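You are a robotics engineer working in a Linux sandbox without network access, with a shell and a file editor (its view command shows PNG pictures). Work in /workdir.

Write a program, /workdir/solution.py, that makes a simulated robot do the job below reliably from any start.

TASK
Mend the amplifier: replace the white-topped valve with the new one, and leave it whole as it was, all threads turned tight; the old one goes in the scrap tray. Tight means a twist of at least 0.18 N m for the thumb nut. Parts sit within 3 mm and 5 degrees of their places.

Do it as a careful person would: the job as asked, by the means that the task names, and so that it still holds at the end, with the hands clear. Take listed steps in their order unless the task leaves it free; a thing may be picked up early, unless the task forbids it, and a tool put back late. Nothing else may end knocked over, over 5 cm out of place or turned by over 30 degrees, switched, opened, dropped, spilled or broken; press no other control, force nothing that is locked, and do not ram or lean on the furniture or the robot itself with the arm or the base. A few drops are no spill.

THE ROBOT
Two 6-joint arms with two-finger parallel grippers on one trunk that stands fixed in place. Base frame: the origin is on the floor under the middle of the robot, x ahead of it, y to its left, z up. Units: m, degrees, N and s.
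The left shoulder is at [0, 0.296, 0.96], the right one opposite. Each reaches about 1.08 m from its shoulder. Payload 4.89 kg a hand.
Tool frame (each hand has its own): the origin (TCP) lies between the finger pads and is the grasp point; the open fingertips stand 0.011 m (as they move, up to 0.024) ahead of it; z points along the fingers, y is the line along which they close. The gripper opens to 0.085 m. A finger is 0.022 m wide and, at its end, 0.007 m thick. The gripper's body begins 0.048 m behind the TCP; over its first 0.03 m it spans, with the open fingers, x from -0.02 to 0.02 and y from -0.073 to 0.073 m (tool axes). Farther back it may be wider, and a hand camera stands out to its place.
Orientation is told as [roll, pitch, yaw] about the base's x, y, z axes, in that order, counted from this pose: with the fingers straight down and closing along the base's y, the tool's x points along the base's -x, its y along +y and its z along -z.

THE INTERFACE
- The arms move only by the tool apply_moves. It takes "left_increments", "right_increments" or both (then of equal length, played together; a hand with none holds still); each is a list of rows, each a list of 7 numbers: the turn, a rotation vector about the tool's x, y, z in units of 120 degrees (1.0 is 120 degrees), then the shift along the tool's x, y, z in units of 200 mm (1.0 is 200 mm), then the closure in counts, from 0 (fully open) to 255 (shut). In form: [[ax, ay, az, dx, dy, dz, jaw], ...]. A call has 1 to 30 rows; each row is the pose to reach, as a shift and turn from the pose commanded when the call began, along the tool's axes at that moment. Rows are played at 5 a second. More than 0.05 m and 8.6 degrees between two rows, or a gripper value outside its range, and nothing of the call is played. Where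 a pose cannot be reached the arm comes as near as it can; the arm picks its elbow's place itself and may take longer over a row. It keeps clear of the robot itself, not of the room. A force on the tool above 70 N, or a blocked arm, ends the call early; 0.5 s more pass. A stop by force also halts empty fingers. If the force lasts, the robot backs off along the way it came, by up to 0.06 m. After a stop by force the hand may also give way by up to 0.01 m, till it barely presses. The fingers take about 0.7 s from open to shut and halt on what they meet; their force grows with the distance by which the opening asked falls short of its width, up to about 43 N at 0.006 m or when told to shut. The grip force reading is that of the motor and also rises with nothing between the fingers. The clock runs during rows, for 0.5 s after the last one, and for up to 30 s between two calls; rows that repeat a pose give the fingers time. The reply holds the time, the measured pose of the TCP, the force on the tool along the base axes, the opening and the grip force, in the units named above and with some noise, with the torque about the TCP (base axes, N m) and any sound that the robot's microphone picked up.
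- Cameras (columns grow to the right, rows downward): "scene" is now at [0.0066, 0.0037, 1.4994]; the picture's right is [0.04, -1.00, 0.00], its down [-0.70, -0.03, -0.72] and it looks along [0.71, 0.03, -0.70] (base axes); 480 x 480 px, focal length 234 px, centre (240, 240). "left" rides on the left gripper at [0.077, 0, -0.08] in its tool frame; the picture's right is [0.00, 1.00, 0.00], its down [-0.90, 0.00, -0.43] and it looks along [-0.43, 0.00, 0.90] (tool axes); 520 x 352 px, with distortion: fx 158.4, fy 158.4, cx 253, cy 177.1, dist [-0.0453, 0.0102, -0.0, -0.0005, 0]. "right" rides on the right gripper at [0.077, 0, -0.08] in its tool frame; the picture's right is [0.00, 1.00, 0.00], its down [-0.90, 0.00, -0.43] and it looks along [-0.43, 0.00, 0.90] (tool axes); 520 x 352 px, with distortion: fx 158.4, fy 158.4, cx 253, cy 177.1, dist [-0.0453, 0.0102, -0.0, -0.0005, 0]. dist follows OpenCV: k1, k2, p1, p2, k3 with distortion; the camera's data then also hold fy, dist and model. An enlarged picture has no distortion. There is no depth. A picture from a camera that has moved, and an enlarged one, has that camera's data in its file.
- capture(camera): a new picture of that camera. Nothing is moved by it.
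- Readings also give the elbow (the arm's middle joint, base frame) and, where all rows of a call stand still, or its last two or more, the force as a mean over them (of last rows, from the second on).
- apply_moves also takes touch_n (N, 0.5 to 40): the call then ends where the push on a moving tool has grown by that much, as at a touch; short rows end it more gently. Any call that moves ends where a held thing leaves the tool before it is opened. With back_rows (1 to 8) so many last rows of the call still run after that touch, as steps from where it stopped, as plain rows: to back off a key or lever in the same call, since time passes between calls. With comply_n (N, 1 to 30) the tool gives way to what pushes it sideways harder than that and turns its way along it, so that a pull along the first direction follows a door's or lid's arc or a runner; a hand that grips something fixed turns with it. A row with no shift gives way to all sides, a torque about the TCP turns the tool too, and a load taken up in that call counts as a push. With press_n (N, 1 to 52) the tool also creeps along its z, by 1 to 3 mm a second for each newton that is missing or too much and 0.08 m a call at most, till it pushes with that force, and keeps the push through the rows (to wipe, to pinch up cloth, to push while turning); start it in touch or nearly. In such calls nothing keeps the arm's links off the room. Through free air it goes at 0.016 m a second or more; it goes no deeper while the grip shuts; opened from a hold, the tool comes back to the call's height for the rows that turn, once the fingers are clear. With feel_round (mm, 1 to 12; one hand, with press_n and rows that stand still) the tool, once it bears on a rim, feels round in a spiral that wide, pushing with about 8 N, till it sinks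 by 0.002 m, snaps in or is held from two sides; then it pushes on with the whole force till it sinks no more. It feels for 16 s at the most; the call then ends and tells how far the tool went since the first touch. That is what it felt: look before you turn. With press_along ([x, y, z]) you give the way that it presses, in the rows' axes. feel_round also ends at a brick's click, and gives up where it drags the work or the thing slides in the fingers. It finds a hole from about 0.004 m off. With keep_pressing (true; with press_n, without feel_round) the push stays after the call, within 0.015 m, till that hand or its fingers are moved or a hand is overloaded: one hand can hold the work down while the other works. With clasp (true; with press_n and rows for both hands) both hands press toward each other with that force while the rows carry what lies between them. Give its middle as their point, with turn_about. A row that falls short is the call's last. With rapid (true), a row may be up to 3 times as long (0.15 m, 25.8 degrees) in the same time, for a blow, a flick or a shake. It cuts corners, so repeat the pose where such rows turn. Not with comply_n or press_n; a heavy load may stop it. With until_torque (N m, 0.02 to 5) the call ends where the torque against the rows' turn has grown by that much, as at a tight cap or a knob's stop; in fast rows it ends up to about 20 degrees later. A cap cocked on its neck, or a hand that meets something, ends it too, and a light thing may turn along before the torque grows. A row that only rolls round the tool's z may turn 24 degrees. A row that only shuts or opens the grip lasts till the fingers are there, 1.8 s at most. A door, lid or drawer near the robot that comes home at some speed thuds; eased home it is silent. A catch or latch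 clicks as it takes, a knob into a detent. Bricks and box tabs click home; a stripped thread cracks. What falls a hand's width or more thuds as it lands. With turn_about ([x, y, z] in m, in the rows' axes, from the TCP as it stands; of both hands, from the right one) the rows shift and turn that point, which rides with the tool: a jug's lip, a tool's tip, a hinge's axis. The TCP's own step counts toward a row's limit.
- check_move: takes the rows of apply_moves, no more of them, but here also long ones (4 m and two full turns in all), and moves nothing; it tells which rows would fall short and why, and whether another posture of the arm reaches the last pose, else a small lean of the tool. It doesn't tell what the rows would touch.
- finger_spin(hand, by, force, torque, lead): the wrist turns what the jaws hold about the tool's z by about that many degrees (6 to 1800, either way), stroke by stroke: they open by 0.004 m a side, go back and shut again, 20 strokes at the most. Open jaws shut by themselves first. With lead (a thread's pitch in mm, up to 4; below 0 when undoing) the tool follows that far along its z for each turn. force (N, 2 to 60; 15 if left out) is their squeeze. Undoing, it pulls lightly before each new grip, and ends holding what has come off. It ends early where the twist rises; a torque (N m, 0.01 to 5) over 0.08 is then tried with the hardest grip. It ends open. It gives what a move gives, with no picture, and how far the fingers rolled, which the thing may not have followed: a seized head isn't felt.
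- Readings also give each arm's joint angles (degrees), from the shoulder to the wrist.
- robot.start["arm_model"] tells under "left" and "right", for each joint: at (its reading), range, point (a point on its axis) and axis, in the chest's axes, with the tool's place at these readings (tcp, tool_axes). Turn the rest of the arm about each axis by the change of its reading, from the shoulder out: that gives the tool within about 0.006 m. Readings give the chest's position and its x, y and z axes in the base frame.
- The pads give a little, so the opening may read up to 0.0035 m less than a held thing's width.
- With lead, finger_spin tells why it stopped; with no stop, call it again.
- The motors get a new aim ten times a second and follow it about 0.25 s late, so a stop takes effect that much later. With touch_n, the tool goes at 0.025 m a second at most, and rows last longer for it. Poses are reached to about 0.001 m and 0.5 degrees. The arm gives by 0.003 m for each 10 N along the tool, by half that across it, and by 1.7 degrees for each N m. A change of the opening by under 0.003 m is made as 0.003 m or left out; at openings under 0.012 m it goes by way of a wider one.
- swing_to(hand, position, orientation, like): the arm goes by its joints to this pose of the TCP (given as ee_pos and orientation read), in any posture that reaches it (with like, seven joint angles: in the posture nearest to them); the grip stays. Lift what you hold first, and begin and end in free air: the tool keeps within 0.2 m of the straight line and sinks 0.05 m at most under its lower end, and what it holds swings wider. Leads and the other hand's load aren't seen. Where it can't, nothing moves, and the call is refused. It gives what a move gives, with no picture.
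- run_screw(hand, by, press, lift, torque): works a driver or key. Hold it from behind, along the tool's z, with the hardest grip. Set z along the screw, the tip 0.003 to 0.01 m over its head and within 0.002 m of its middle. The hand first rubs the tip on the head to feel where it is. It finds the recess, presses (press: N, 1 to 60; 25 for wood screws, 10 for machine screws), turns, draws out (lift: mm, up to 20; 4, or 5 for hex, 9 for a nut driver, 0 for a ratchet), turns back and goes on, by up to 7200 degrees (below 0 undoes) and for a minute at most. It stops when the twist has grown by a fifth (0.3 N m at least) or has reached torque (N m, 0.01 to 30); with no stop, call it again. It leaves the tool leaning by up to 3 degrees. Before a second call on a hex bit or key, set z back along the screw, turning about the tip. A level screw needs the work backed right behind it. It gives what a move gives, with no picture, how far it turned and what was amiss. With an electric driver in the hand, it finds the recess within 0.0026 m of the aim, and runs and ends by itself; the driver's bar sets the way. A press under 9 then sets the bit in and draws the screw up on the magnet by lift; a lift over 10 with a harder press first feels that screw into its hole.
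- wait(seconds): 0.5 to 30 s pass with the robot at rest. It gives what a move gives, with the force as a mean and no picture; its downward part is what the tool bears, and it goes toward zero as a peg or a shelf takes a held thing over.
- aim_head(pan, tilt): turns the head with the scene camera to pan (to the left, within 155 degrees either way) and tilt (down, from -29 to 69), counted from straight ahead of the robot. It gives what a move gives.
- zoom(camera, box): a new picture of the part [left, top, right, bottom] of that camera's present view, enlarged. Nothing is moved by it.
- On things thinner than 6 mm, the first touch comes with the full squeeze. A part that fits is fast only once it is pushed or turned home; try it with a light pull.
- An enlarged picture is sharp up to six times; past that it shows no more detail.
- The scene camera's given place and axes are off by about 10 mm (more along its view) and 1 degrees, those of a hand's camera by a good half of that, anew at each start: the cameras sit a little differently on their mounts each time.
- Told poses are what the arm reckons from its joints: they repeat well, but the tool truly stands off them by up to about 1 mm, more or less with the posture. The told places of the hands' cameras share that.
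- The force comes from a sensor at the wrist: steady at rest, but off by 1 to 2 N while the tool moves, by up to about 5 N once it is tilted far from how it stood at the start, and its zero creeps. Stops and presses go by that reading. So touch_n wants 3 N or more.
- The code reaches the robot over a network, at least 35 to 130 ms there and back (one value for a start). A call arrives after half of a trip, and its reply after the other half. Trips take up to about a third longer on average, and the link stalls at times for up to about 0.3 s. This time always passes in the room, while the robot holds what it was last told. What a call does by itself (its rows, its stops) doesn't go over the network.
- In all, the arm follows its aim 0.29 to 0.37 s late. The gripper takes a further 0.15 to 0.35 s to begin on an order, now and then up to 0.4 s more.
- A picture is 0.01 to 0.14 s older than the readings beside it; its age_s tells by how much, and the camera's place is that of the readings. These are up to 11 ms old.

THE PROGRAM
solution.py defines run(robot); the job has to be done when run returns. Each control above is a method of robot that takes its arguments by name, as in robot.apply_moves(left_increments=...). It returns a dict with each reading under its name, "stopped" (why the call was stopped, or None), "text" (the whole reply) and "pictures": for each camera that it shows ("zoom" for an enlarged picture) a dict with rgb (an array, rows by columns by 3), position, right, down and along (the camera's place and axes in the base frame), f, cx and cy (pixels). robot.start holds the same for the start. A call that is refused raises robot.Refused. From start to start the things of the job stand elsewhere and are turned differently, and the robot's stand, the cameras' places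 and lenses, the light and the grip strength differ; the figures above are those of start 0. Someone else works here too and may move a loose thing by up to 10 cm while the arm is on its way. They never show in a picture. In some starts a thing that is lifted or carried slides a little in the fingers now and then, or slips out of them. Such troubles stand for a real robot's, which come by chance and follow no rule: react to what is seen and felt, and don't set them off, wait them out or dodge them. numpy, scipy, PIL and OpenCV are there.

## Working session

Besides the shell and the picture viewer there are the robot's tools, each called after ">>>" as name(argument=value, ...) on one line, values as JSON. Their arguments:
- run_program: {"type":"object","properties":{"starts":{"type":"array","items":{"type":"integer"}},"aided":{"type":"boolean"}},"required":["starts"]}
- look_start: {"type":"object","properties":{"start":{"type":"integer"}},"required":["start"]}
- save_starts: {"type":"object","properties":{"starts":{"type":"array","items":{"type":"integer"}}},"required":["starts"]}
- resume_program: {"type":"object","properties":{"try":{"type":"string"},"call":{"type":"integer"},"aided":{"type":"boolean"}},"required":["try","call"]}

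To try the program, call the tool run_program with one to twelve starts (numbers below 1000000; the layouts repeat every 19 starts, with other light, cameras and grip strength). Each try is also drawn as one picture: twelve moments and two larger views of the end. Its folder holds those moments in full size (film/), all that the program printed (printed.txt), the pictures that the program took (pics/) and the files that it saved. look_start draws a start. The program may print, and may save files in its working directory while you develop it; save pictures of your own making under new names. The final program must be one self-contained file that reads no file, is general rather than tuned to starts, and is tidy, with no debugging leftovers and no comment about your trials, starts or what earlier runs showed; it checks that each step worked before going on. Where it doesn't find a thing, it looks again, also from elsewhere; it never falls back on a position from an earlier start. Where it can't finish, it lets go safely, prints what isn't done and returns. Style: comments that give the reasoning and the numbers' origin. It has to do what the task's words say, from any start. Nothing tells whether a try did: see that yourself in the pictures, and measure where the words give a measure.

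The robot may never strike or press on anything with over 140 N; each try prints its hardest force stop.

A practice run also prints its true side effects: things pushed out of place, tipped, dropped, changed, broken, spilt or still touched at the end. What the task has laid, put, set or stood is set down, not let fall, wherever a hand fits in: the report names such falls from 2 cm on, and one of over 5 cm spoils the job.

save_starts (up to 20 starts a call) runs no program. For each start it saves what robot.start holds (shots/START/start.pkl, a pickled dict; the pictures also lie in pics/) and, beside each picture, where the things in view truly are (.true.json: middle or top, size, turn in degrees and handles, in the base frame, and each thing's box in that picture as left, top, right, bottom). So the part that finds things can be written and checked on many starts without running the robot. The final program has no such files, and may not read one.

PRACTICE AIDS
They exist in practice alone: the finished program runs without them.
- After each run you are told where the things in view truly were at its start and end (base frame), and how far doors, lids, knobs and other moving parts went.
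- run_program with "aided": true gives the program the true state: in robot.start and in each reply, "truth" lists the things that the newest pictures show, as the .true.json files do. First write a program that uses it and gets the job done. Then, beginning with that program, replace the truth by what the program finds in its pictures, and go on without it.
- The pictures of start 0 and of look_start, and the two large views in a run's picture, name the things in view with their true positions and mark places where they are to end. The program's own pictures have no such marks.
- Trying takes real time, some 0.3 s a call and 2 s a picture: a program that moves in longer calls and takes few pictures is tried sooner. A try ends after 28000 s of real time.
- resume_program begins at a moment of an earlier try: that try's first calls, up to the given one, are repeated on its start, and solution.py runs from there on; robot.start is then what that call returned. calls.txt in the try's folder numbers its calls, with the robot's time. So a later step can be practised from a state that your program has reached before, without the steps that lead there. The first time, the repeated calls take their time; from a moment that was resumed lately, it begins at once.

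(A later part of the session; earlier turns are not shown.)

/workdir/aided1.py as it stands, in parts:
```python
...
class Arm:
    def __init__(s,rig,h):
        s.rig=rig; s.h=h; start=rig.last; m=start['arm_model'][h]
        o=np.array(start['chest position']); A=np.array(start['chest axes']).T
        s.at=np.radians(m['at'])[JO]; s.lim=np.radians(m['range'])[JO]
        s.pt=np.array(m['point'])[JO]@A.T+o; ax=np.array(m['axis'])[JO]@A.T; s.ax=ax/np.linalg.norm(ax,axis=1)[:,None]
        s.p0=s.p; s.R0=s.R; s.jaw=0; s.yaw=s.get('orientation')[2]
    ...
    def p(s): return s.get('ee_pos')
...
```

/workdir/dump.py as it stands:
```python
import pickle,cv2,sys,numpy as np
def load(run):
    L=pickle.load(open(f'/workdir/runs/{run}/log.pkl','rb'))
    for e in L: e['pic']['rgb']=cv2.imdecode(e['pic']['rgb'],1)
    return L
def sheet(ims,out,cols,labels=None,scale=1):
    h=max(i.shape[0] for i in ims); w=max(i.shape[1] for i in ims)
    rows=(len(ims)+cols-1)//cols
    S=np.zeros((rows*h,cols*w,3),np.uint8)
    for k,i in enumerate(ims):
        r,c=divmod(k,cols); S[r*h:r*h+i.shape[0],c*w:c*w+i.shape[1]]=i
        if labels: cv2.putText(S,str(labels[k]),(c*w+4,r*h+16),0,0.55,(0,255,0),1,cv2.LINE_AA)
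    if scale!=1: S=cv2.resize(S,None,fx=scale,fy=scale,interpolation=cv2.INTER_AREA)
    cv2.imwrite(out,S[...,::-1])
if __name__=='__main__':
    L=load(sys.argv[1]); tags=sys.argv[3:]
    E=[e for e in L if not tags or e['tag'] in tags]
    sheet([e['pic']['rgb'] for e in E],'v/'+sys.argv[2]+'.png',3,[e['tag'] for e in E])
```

View /workdir/v/a.png

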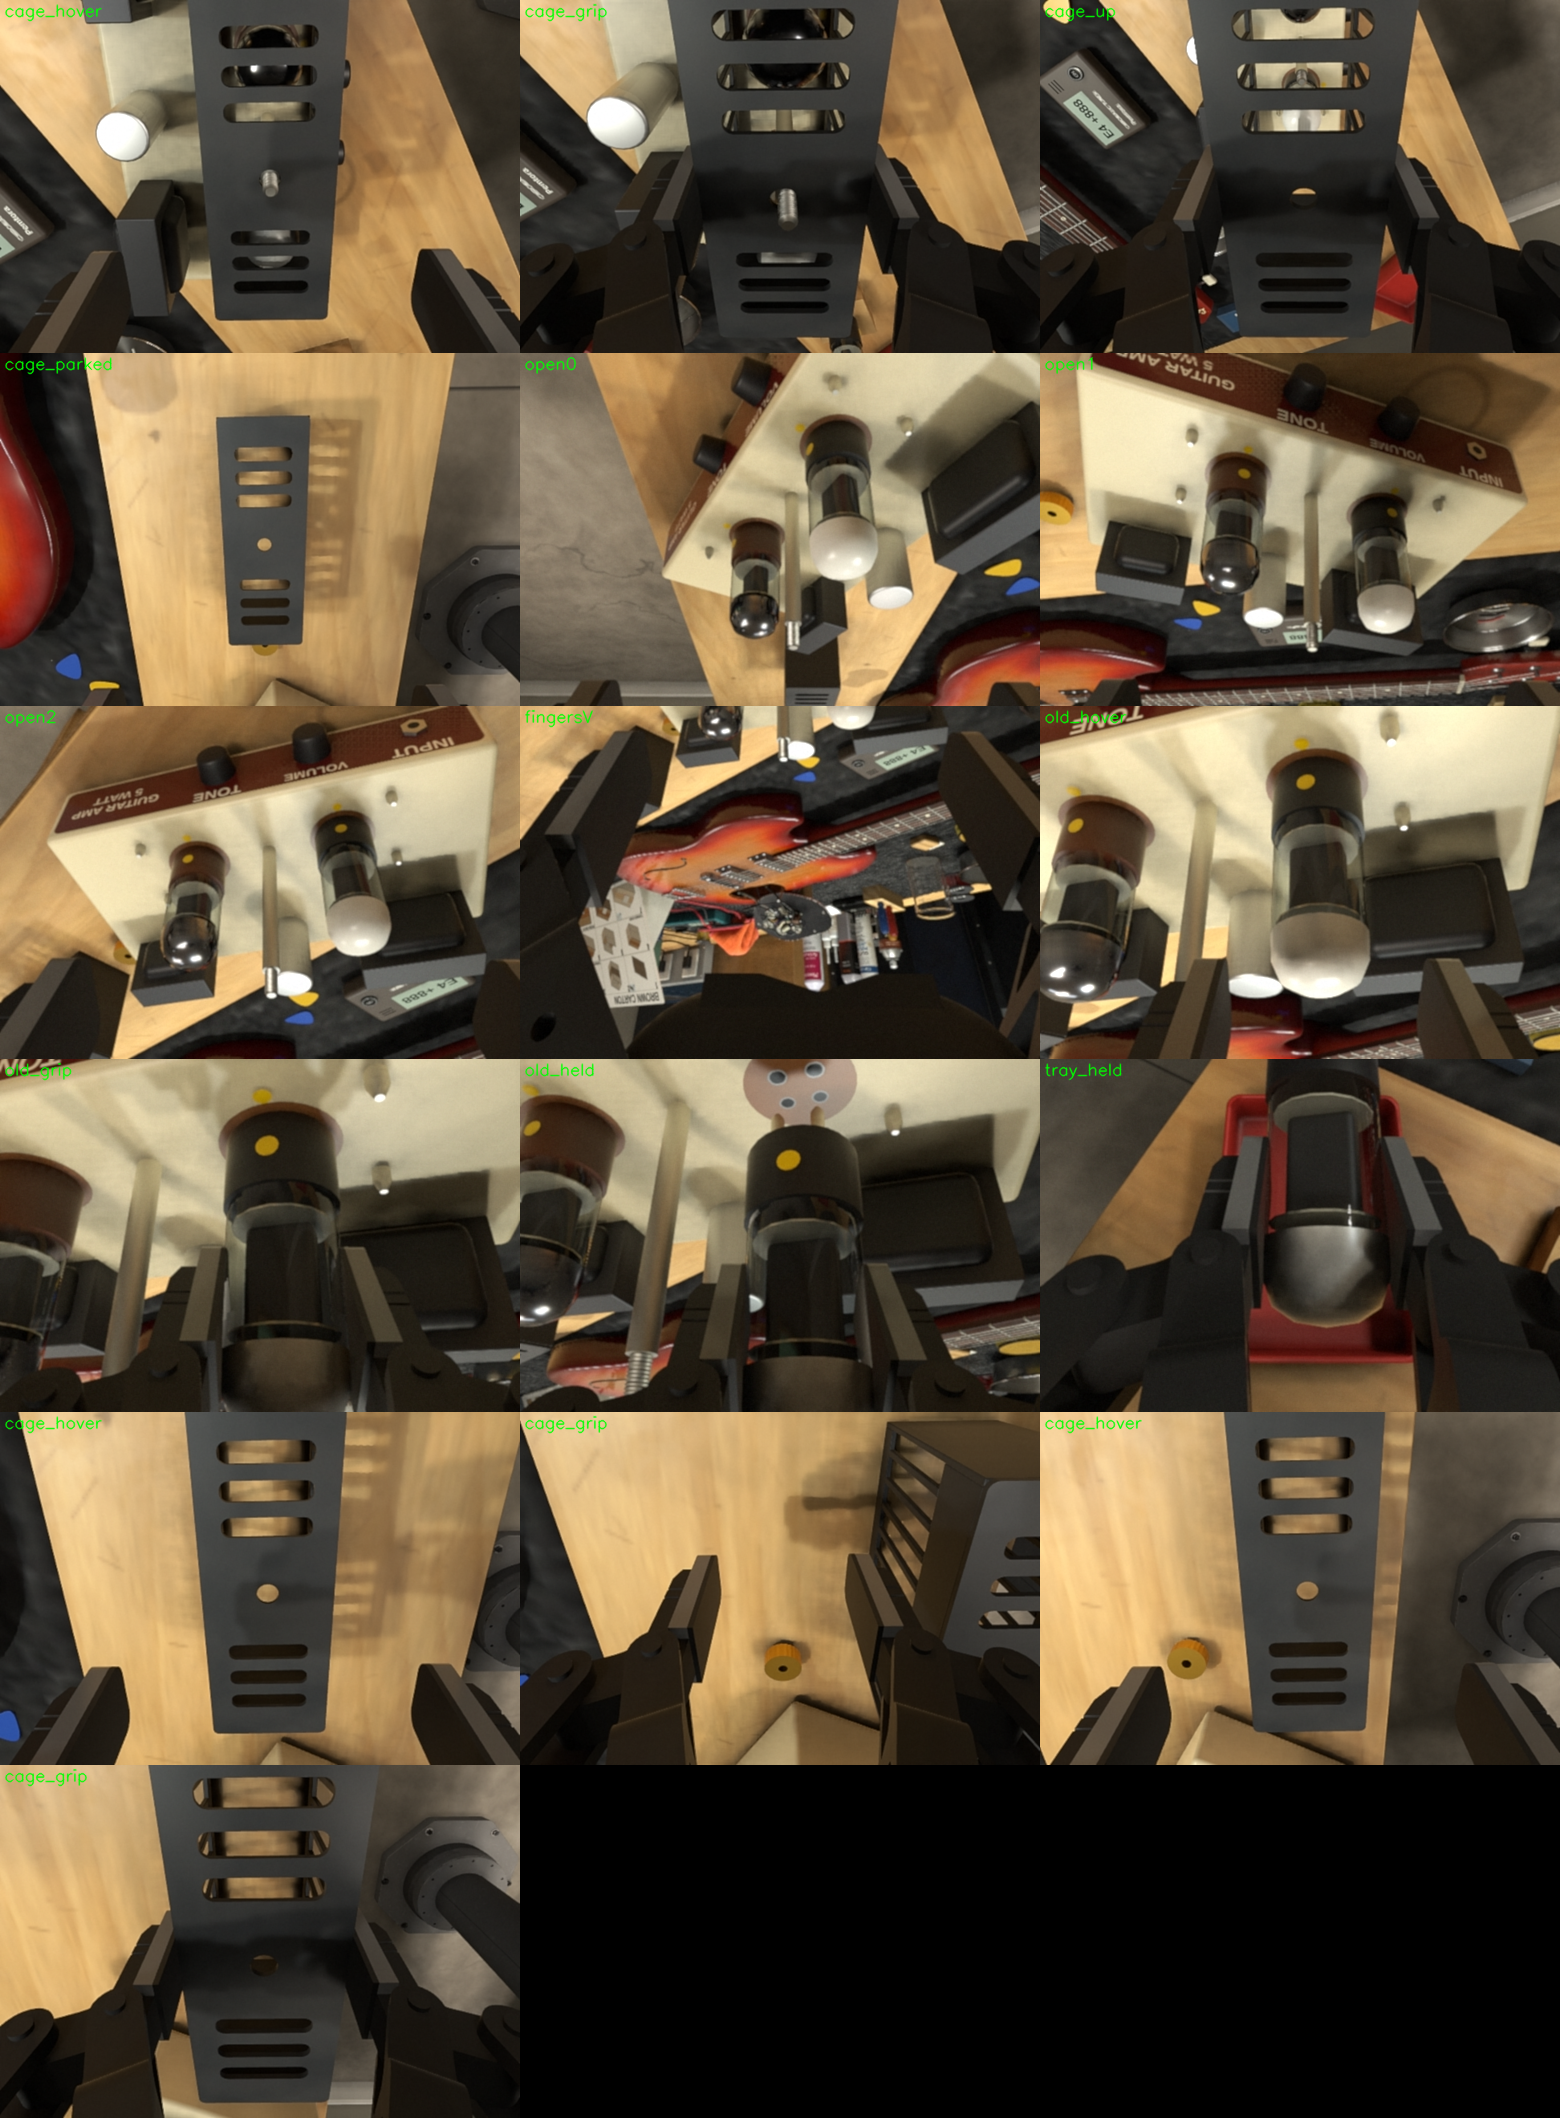

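View /workdir/v/b.png

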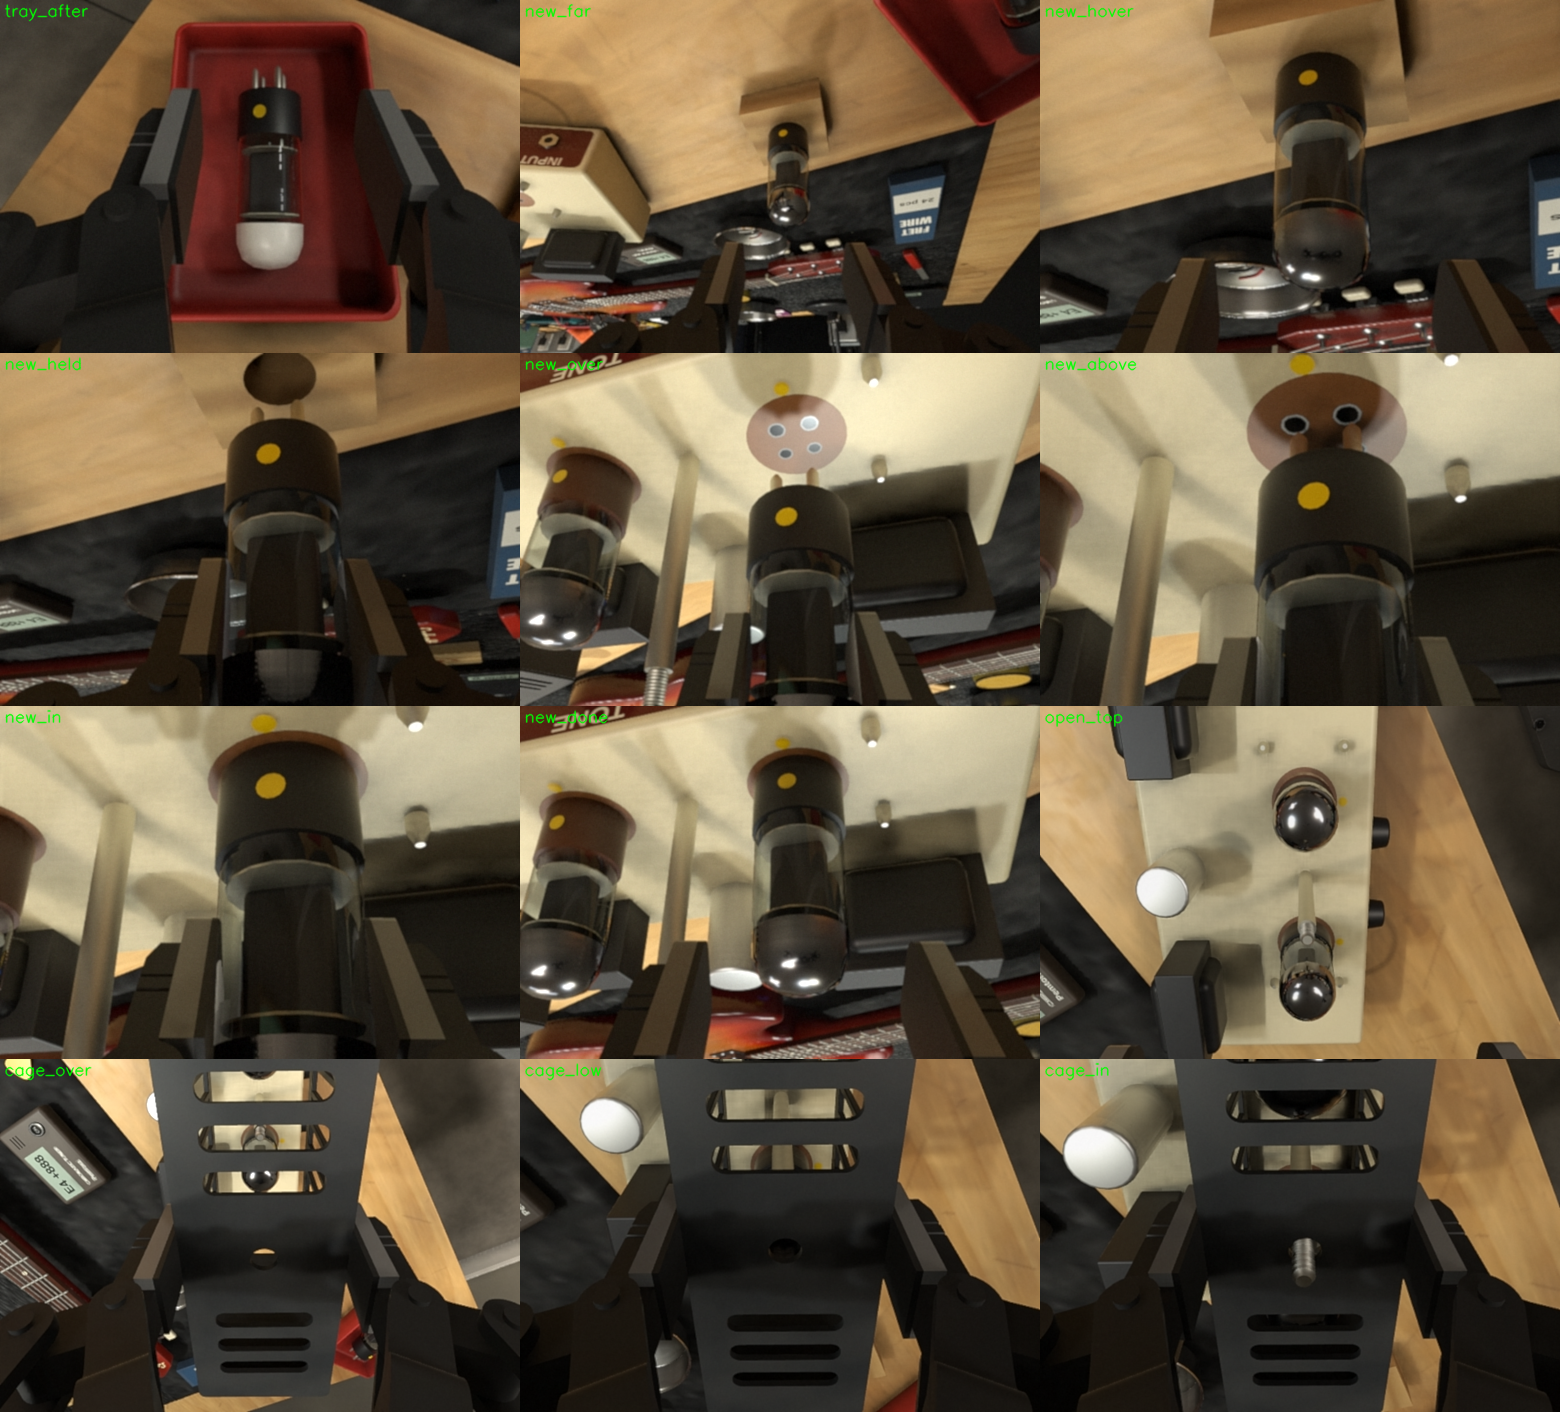

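```bash
cd /workdir; cat > /tmp/s.py <<'E'
import sys; sys.path.insert(0,'/workdir')
from dump import *
ims=[];lab=[]
for r in ('013_start1','013_start4','013_start7'):
    L=load(r)
    for e in L:
        if e['tag'] in('scene_all','scene_open','scene_tray'): ims.append(e['pic']['rgb']); lab.append(r+e['tag'])
sheet(ims,'v/a.png',3,lab)
ims=[];lab=[]
for k in range(19):
    s=pickle.load(open(f'shots/{k}/start.pkl','rb')); ims.append(s['pictures']['scene']['rgb']); lab.append(k)
sheet(ims,'v/b.png',5,lab,0.8)
E
python3 /tmp/s.py
```

```text
(no output)
```

View /workdir/v/a.png

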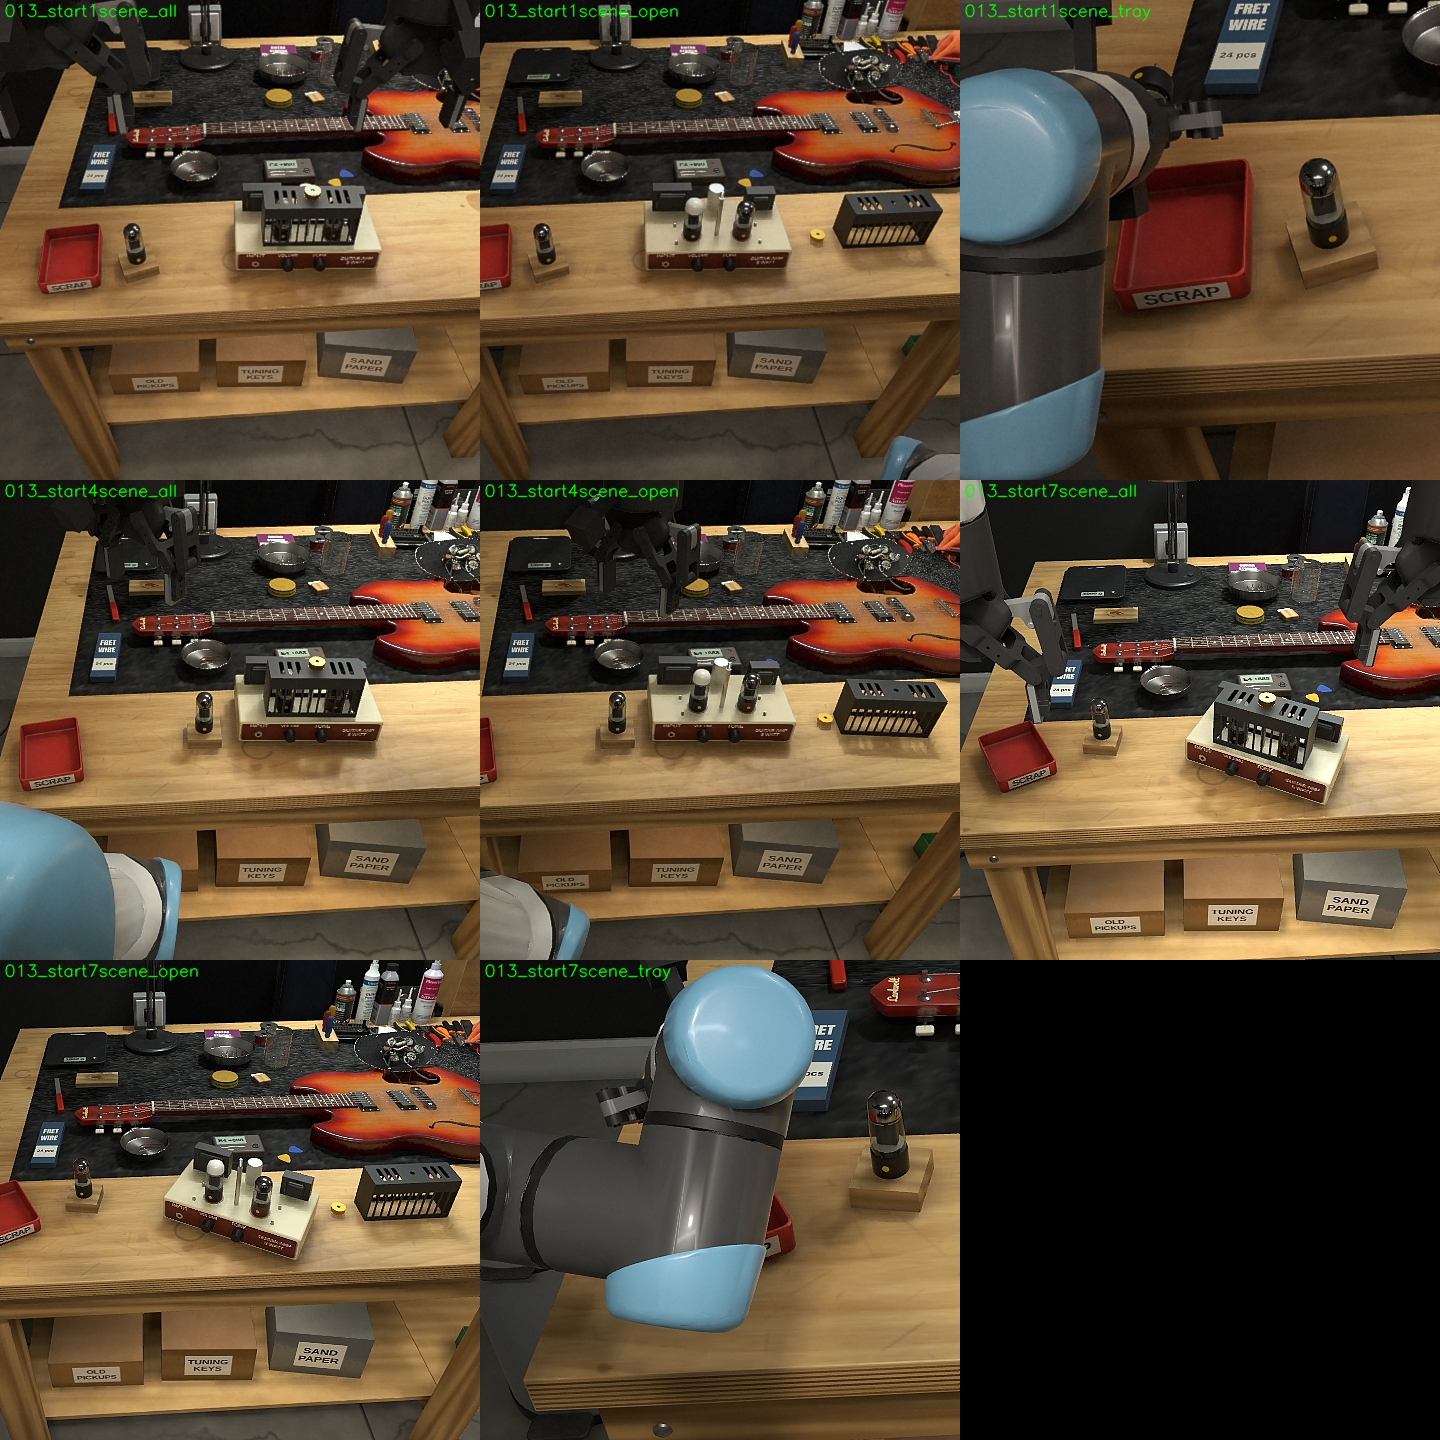

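View /workdir/v/b.png

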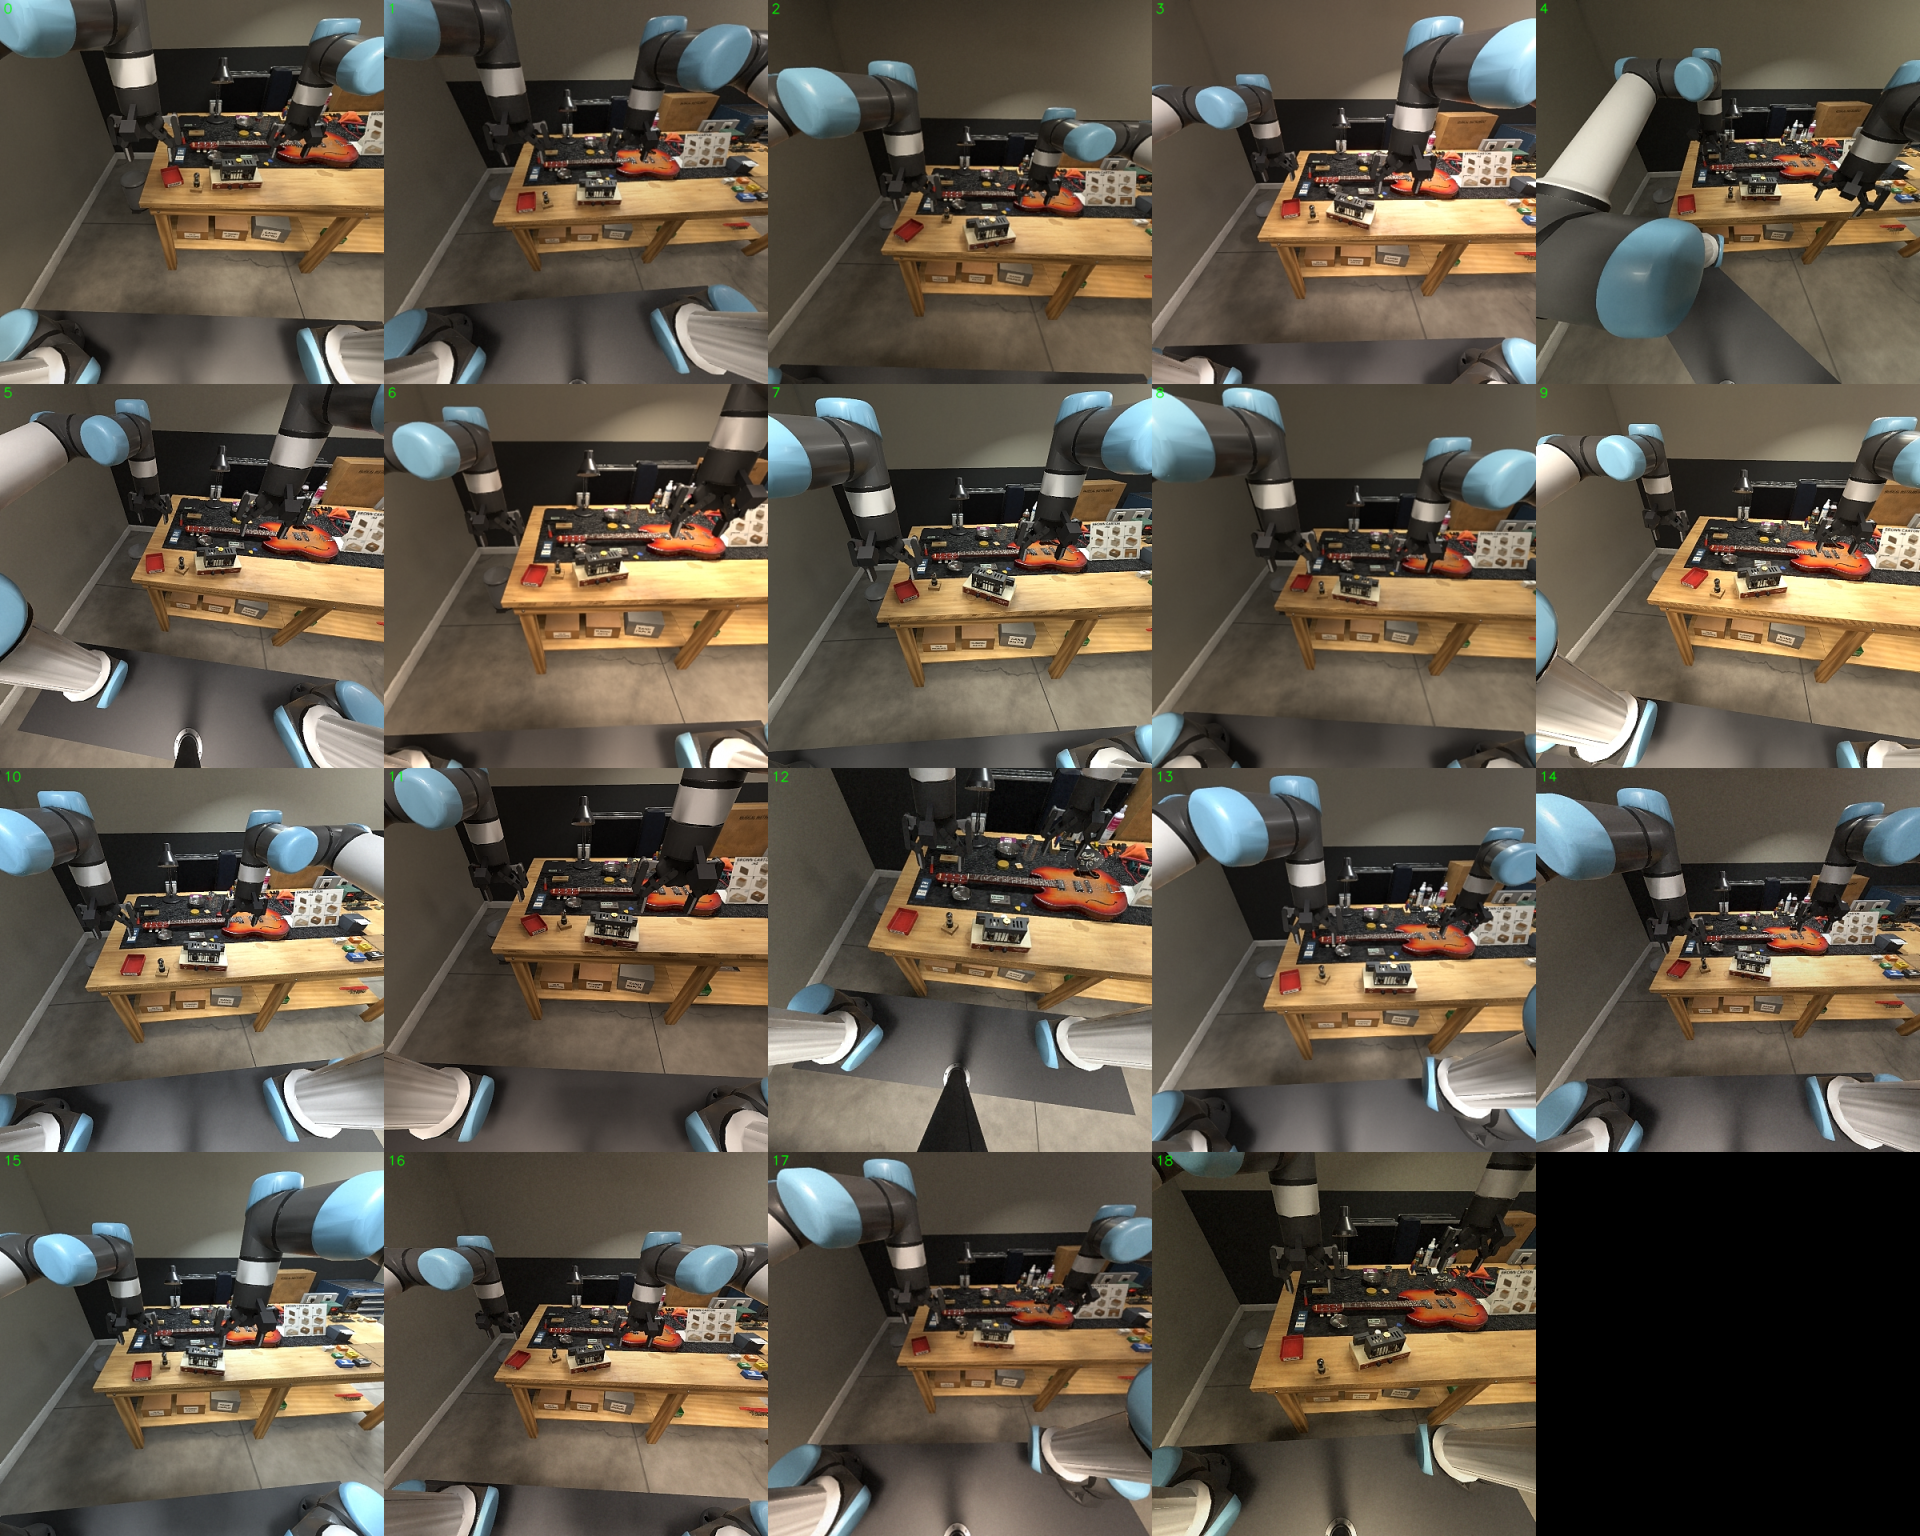

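```bash
cd /workdir; cat > ortho.py <<'E'
from dump import *
def proj(p,P):
    v=(np.asarray(P)-p['position'])@np.array([p['right'],p['down'],p['along']]).T
    return np.array([p['cx'],p['cy']])+p['f']*v[...,:2]/v[...,2:]
def head(y): return np.array([np.cos(np.radians(y)),np.sin(np.radians(y)),0])
def ortho(p,o,ex,ey,rx,ry,s=5000,grid=10):
    xs=np.arange(rx[0],rx[1],1/s); ys=np.arange(ry[0],ry[1],1/s)
    P=o+xs[None,:,None]*ex+ys[:,None,None]*ey
    u=proj(p,P).astype(np.float32)
    im=cv2.remap(p['rgb'],u[...,0],u[...,1],cv2.INTER_CUBIC)
    im=(255*(im/255.)**0.6).astype(np.uint8)
    for g in range(-300,300,grid):
        i=int(round((g/1000-rx[0])*s)); j=int(round((g/1000-ry[0])*s))
        if 0<=i<len(xs): im[::4,i]=(0,255,255); cv2.putText(im,str(g),(i+1,10),0,0.35,(0,255,0))
        if 0<=j<len(ys): im[j,::4]=(0,255,255); cv2.putText(im,str(g),(1,j-1),0,0.35,(0,255,0))
    return im
E
cat > /tmp/s.py <<'E'
import sys; sys.path.insert(0,'/workdir')
from ortho import *
L=load('013_start1')
print(L[0]['truth'])
ims=[]
for e in L:
    if e['tag']=='cage_parked':
        t=e['truth']['valve cage']; o=np.array(t['centre'])+[0,0,0.043]; y=t['yaw']+90
        ims.append(ortho(e['pic'],o,-head(y+90),-head(y),(-.1,.1),(-.04,.04),7000))
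    if e['tag'] in('amp1','nut_hover'):
        t=e['truth']['valve cage']; o=np.array(t['centre'])+[0,0,0.043]; y=t['yaw']+90
        ims.append(ortho(e['pic'],o,-head(y+90),-head(y),(-.1,.1),(-.04,.04),7000))
sheet(ims,'v/a.png',1)
E
python3 /tmp/s.py
```

```text
{'guitar amplifier': {'name': 'guitar amplifier', 'centre': [0.633, -0.173, 0.926], 'size': [0.25, 0.149, 0.152], 'yaw': -93.0, 'tilt': 0, 'foot_top_z': [0.85, 1.002]}, 'valve cage': {'name': 'valve cage', 'centre': [0.612, -0.172, 0.948], 'size': [0.156, 0.056, 0.086], 'yaw': -93.0, 'tilt': 0, 'foot_top_z': [0.905, 0.991]}, 'brown output valve': {'name': 'brown output valve', 'centre': [0.61, -0.214, 0.934], 'size': [0.032, 0.032, 0.086], 'yaw': -93.0, 'tilt': 0, 'foot_top_z': [0.891, 0.977]}, 'new valve': {'name': 'new valve', 'centre': [0.606, 0.125, 0.904], 'size': [0.032, 0.032, 0.092], 'yaw': -72.0, 'tilt': 0, 'foot_top_z': [0.858, 0.95]}, 'thumb nut': {'name': 'thumb nut', 'centre': [0.612, -0.172, 0.998], 'size': [0.026, 0.026, 0.014], 'yaw': -93.0, 'tilt': 0, 'foot_top_z': [0.991, 1.005]}, 'white-topped valve': {'name': 'white-topped valve', 'centre': [0.614, -0.129, 0.937], 'size': [0.032, 0.032, 0.092], 'yaw': -93.0, 'tilt': 0, 'foot_top_z': [0.891, 0.983]}, 'scrap': {'name': 'scrap', 'top': [0.623, 0.242, 0.854], 'size': [0.094, 0.129], 'yaw': -84.0}}
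```

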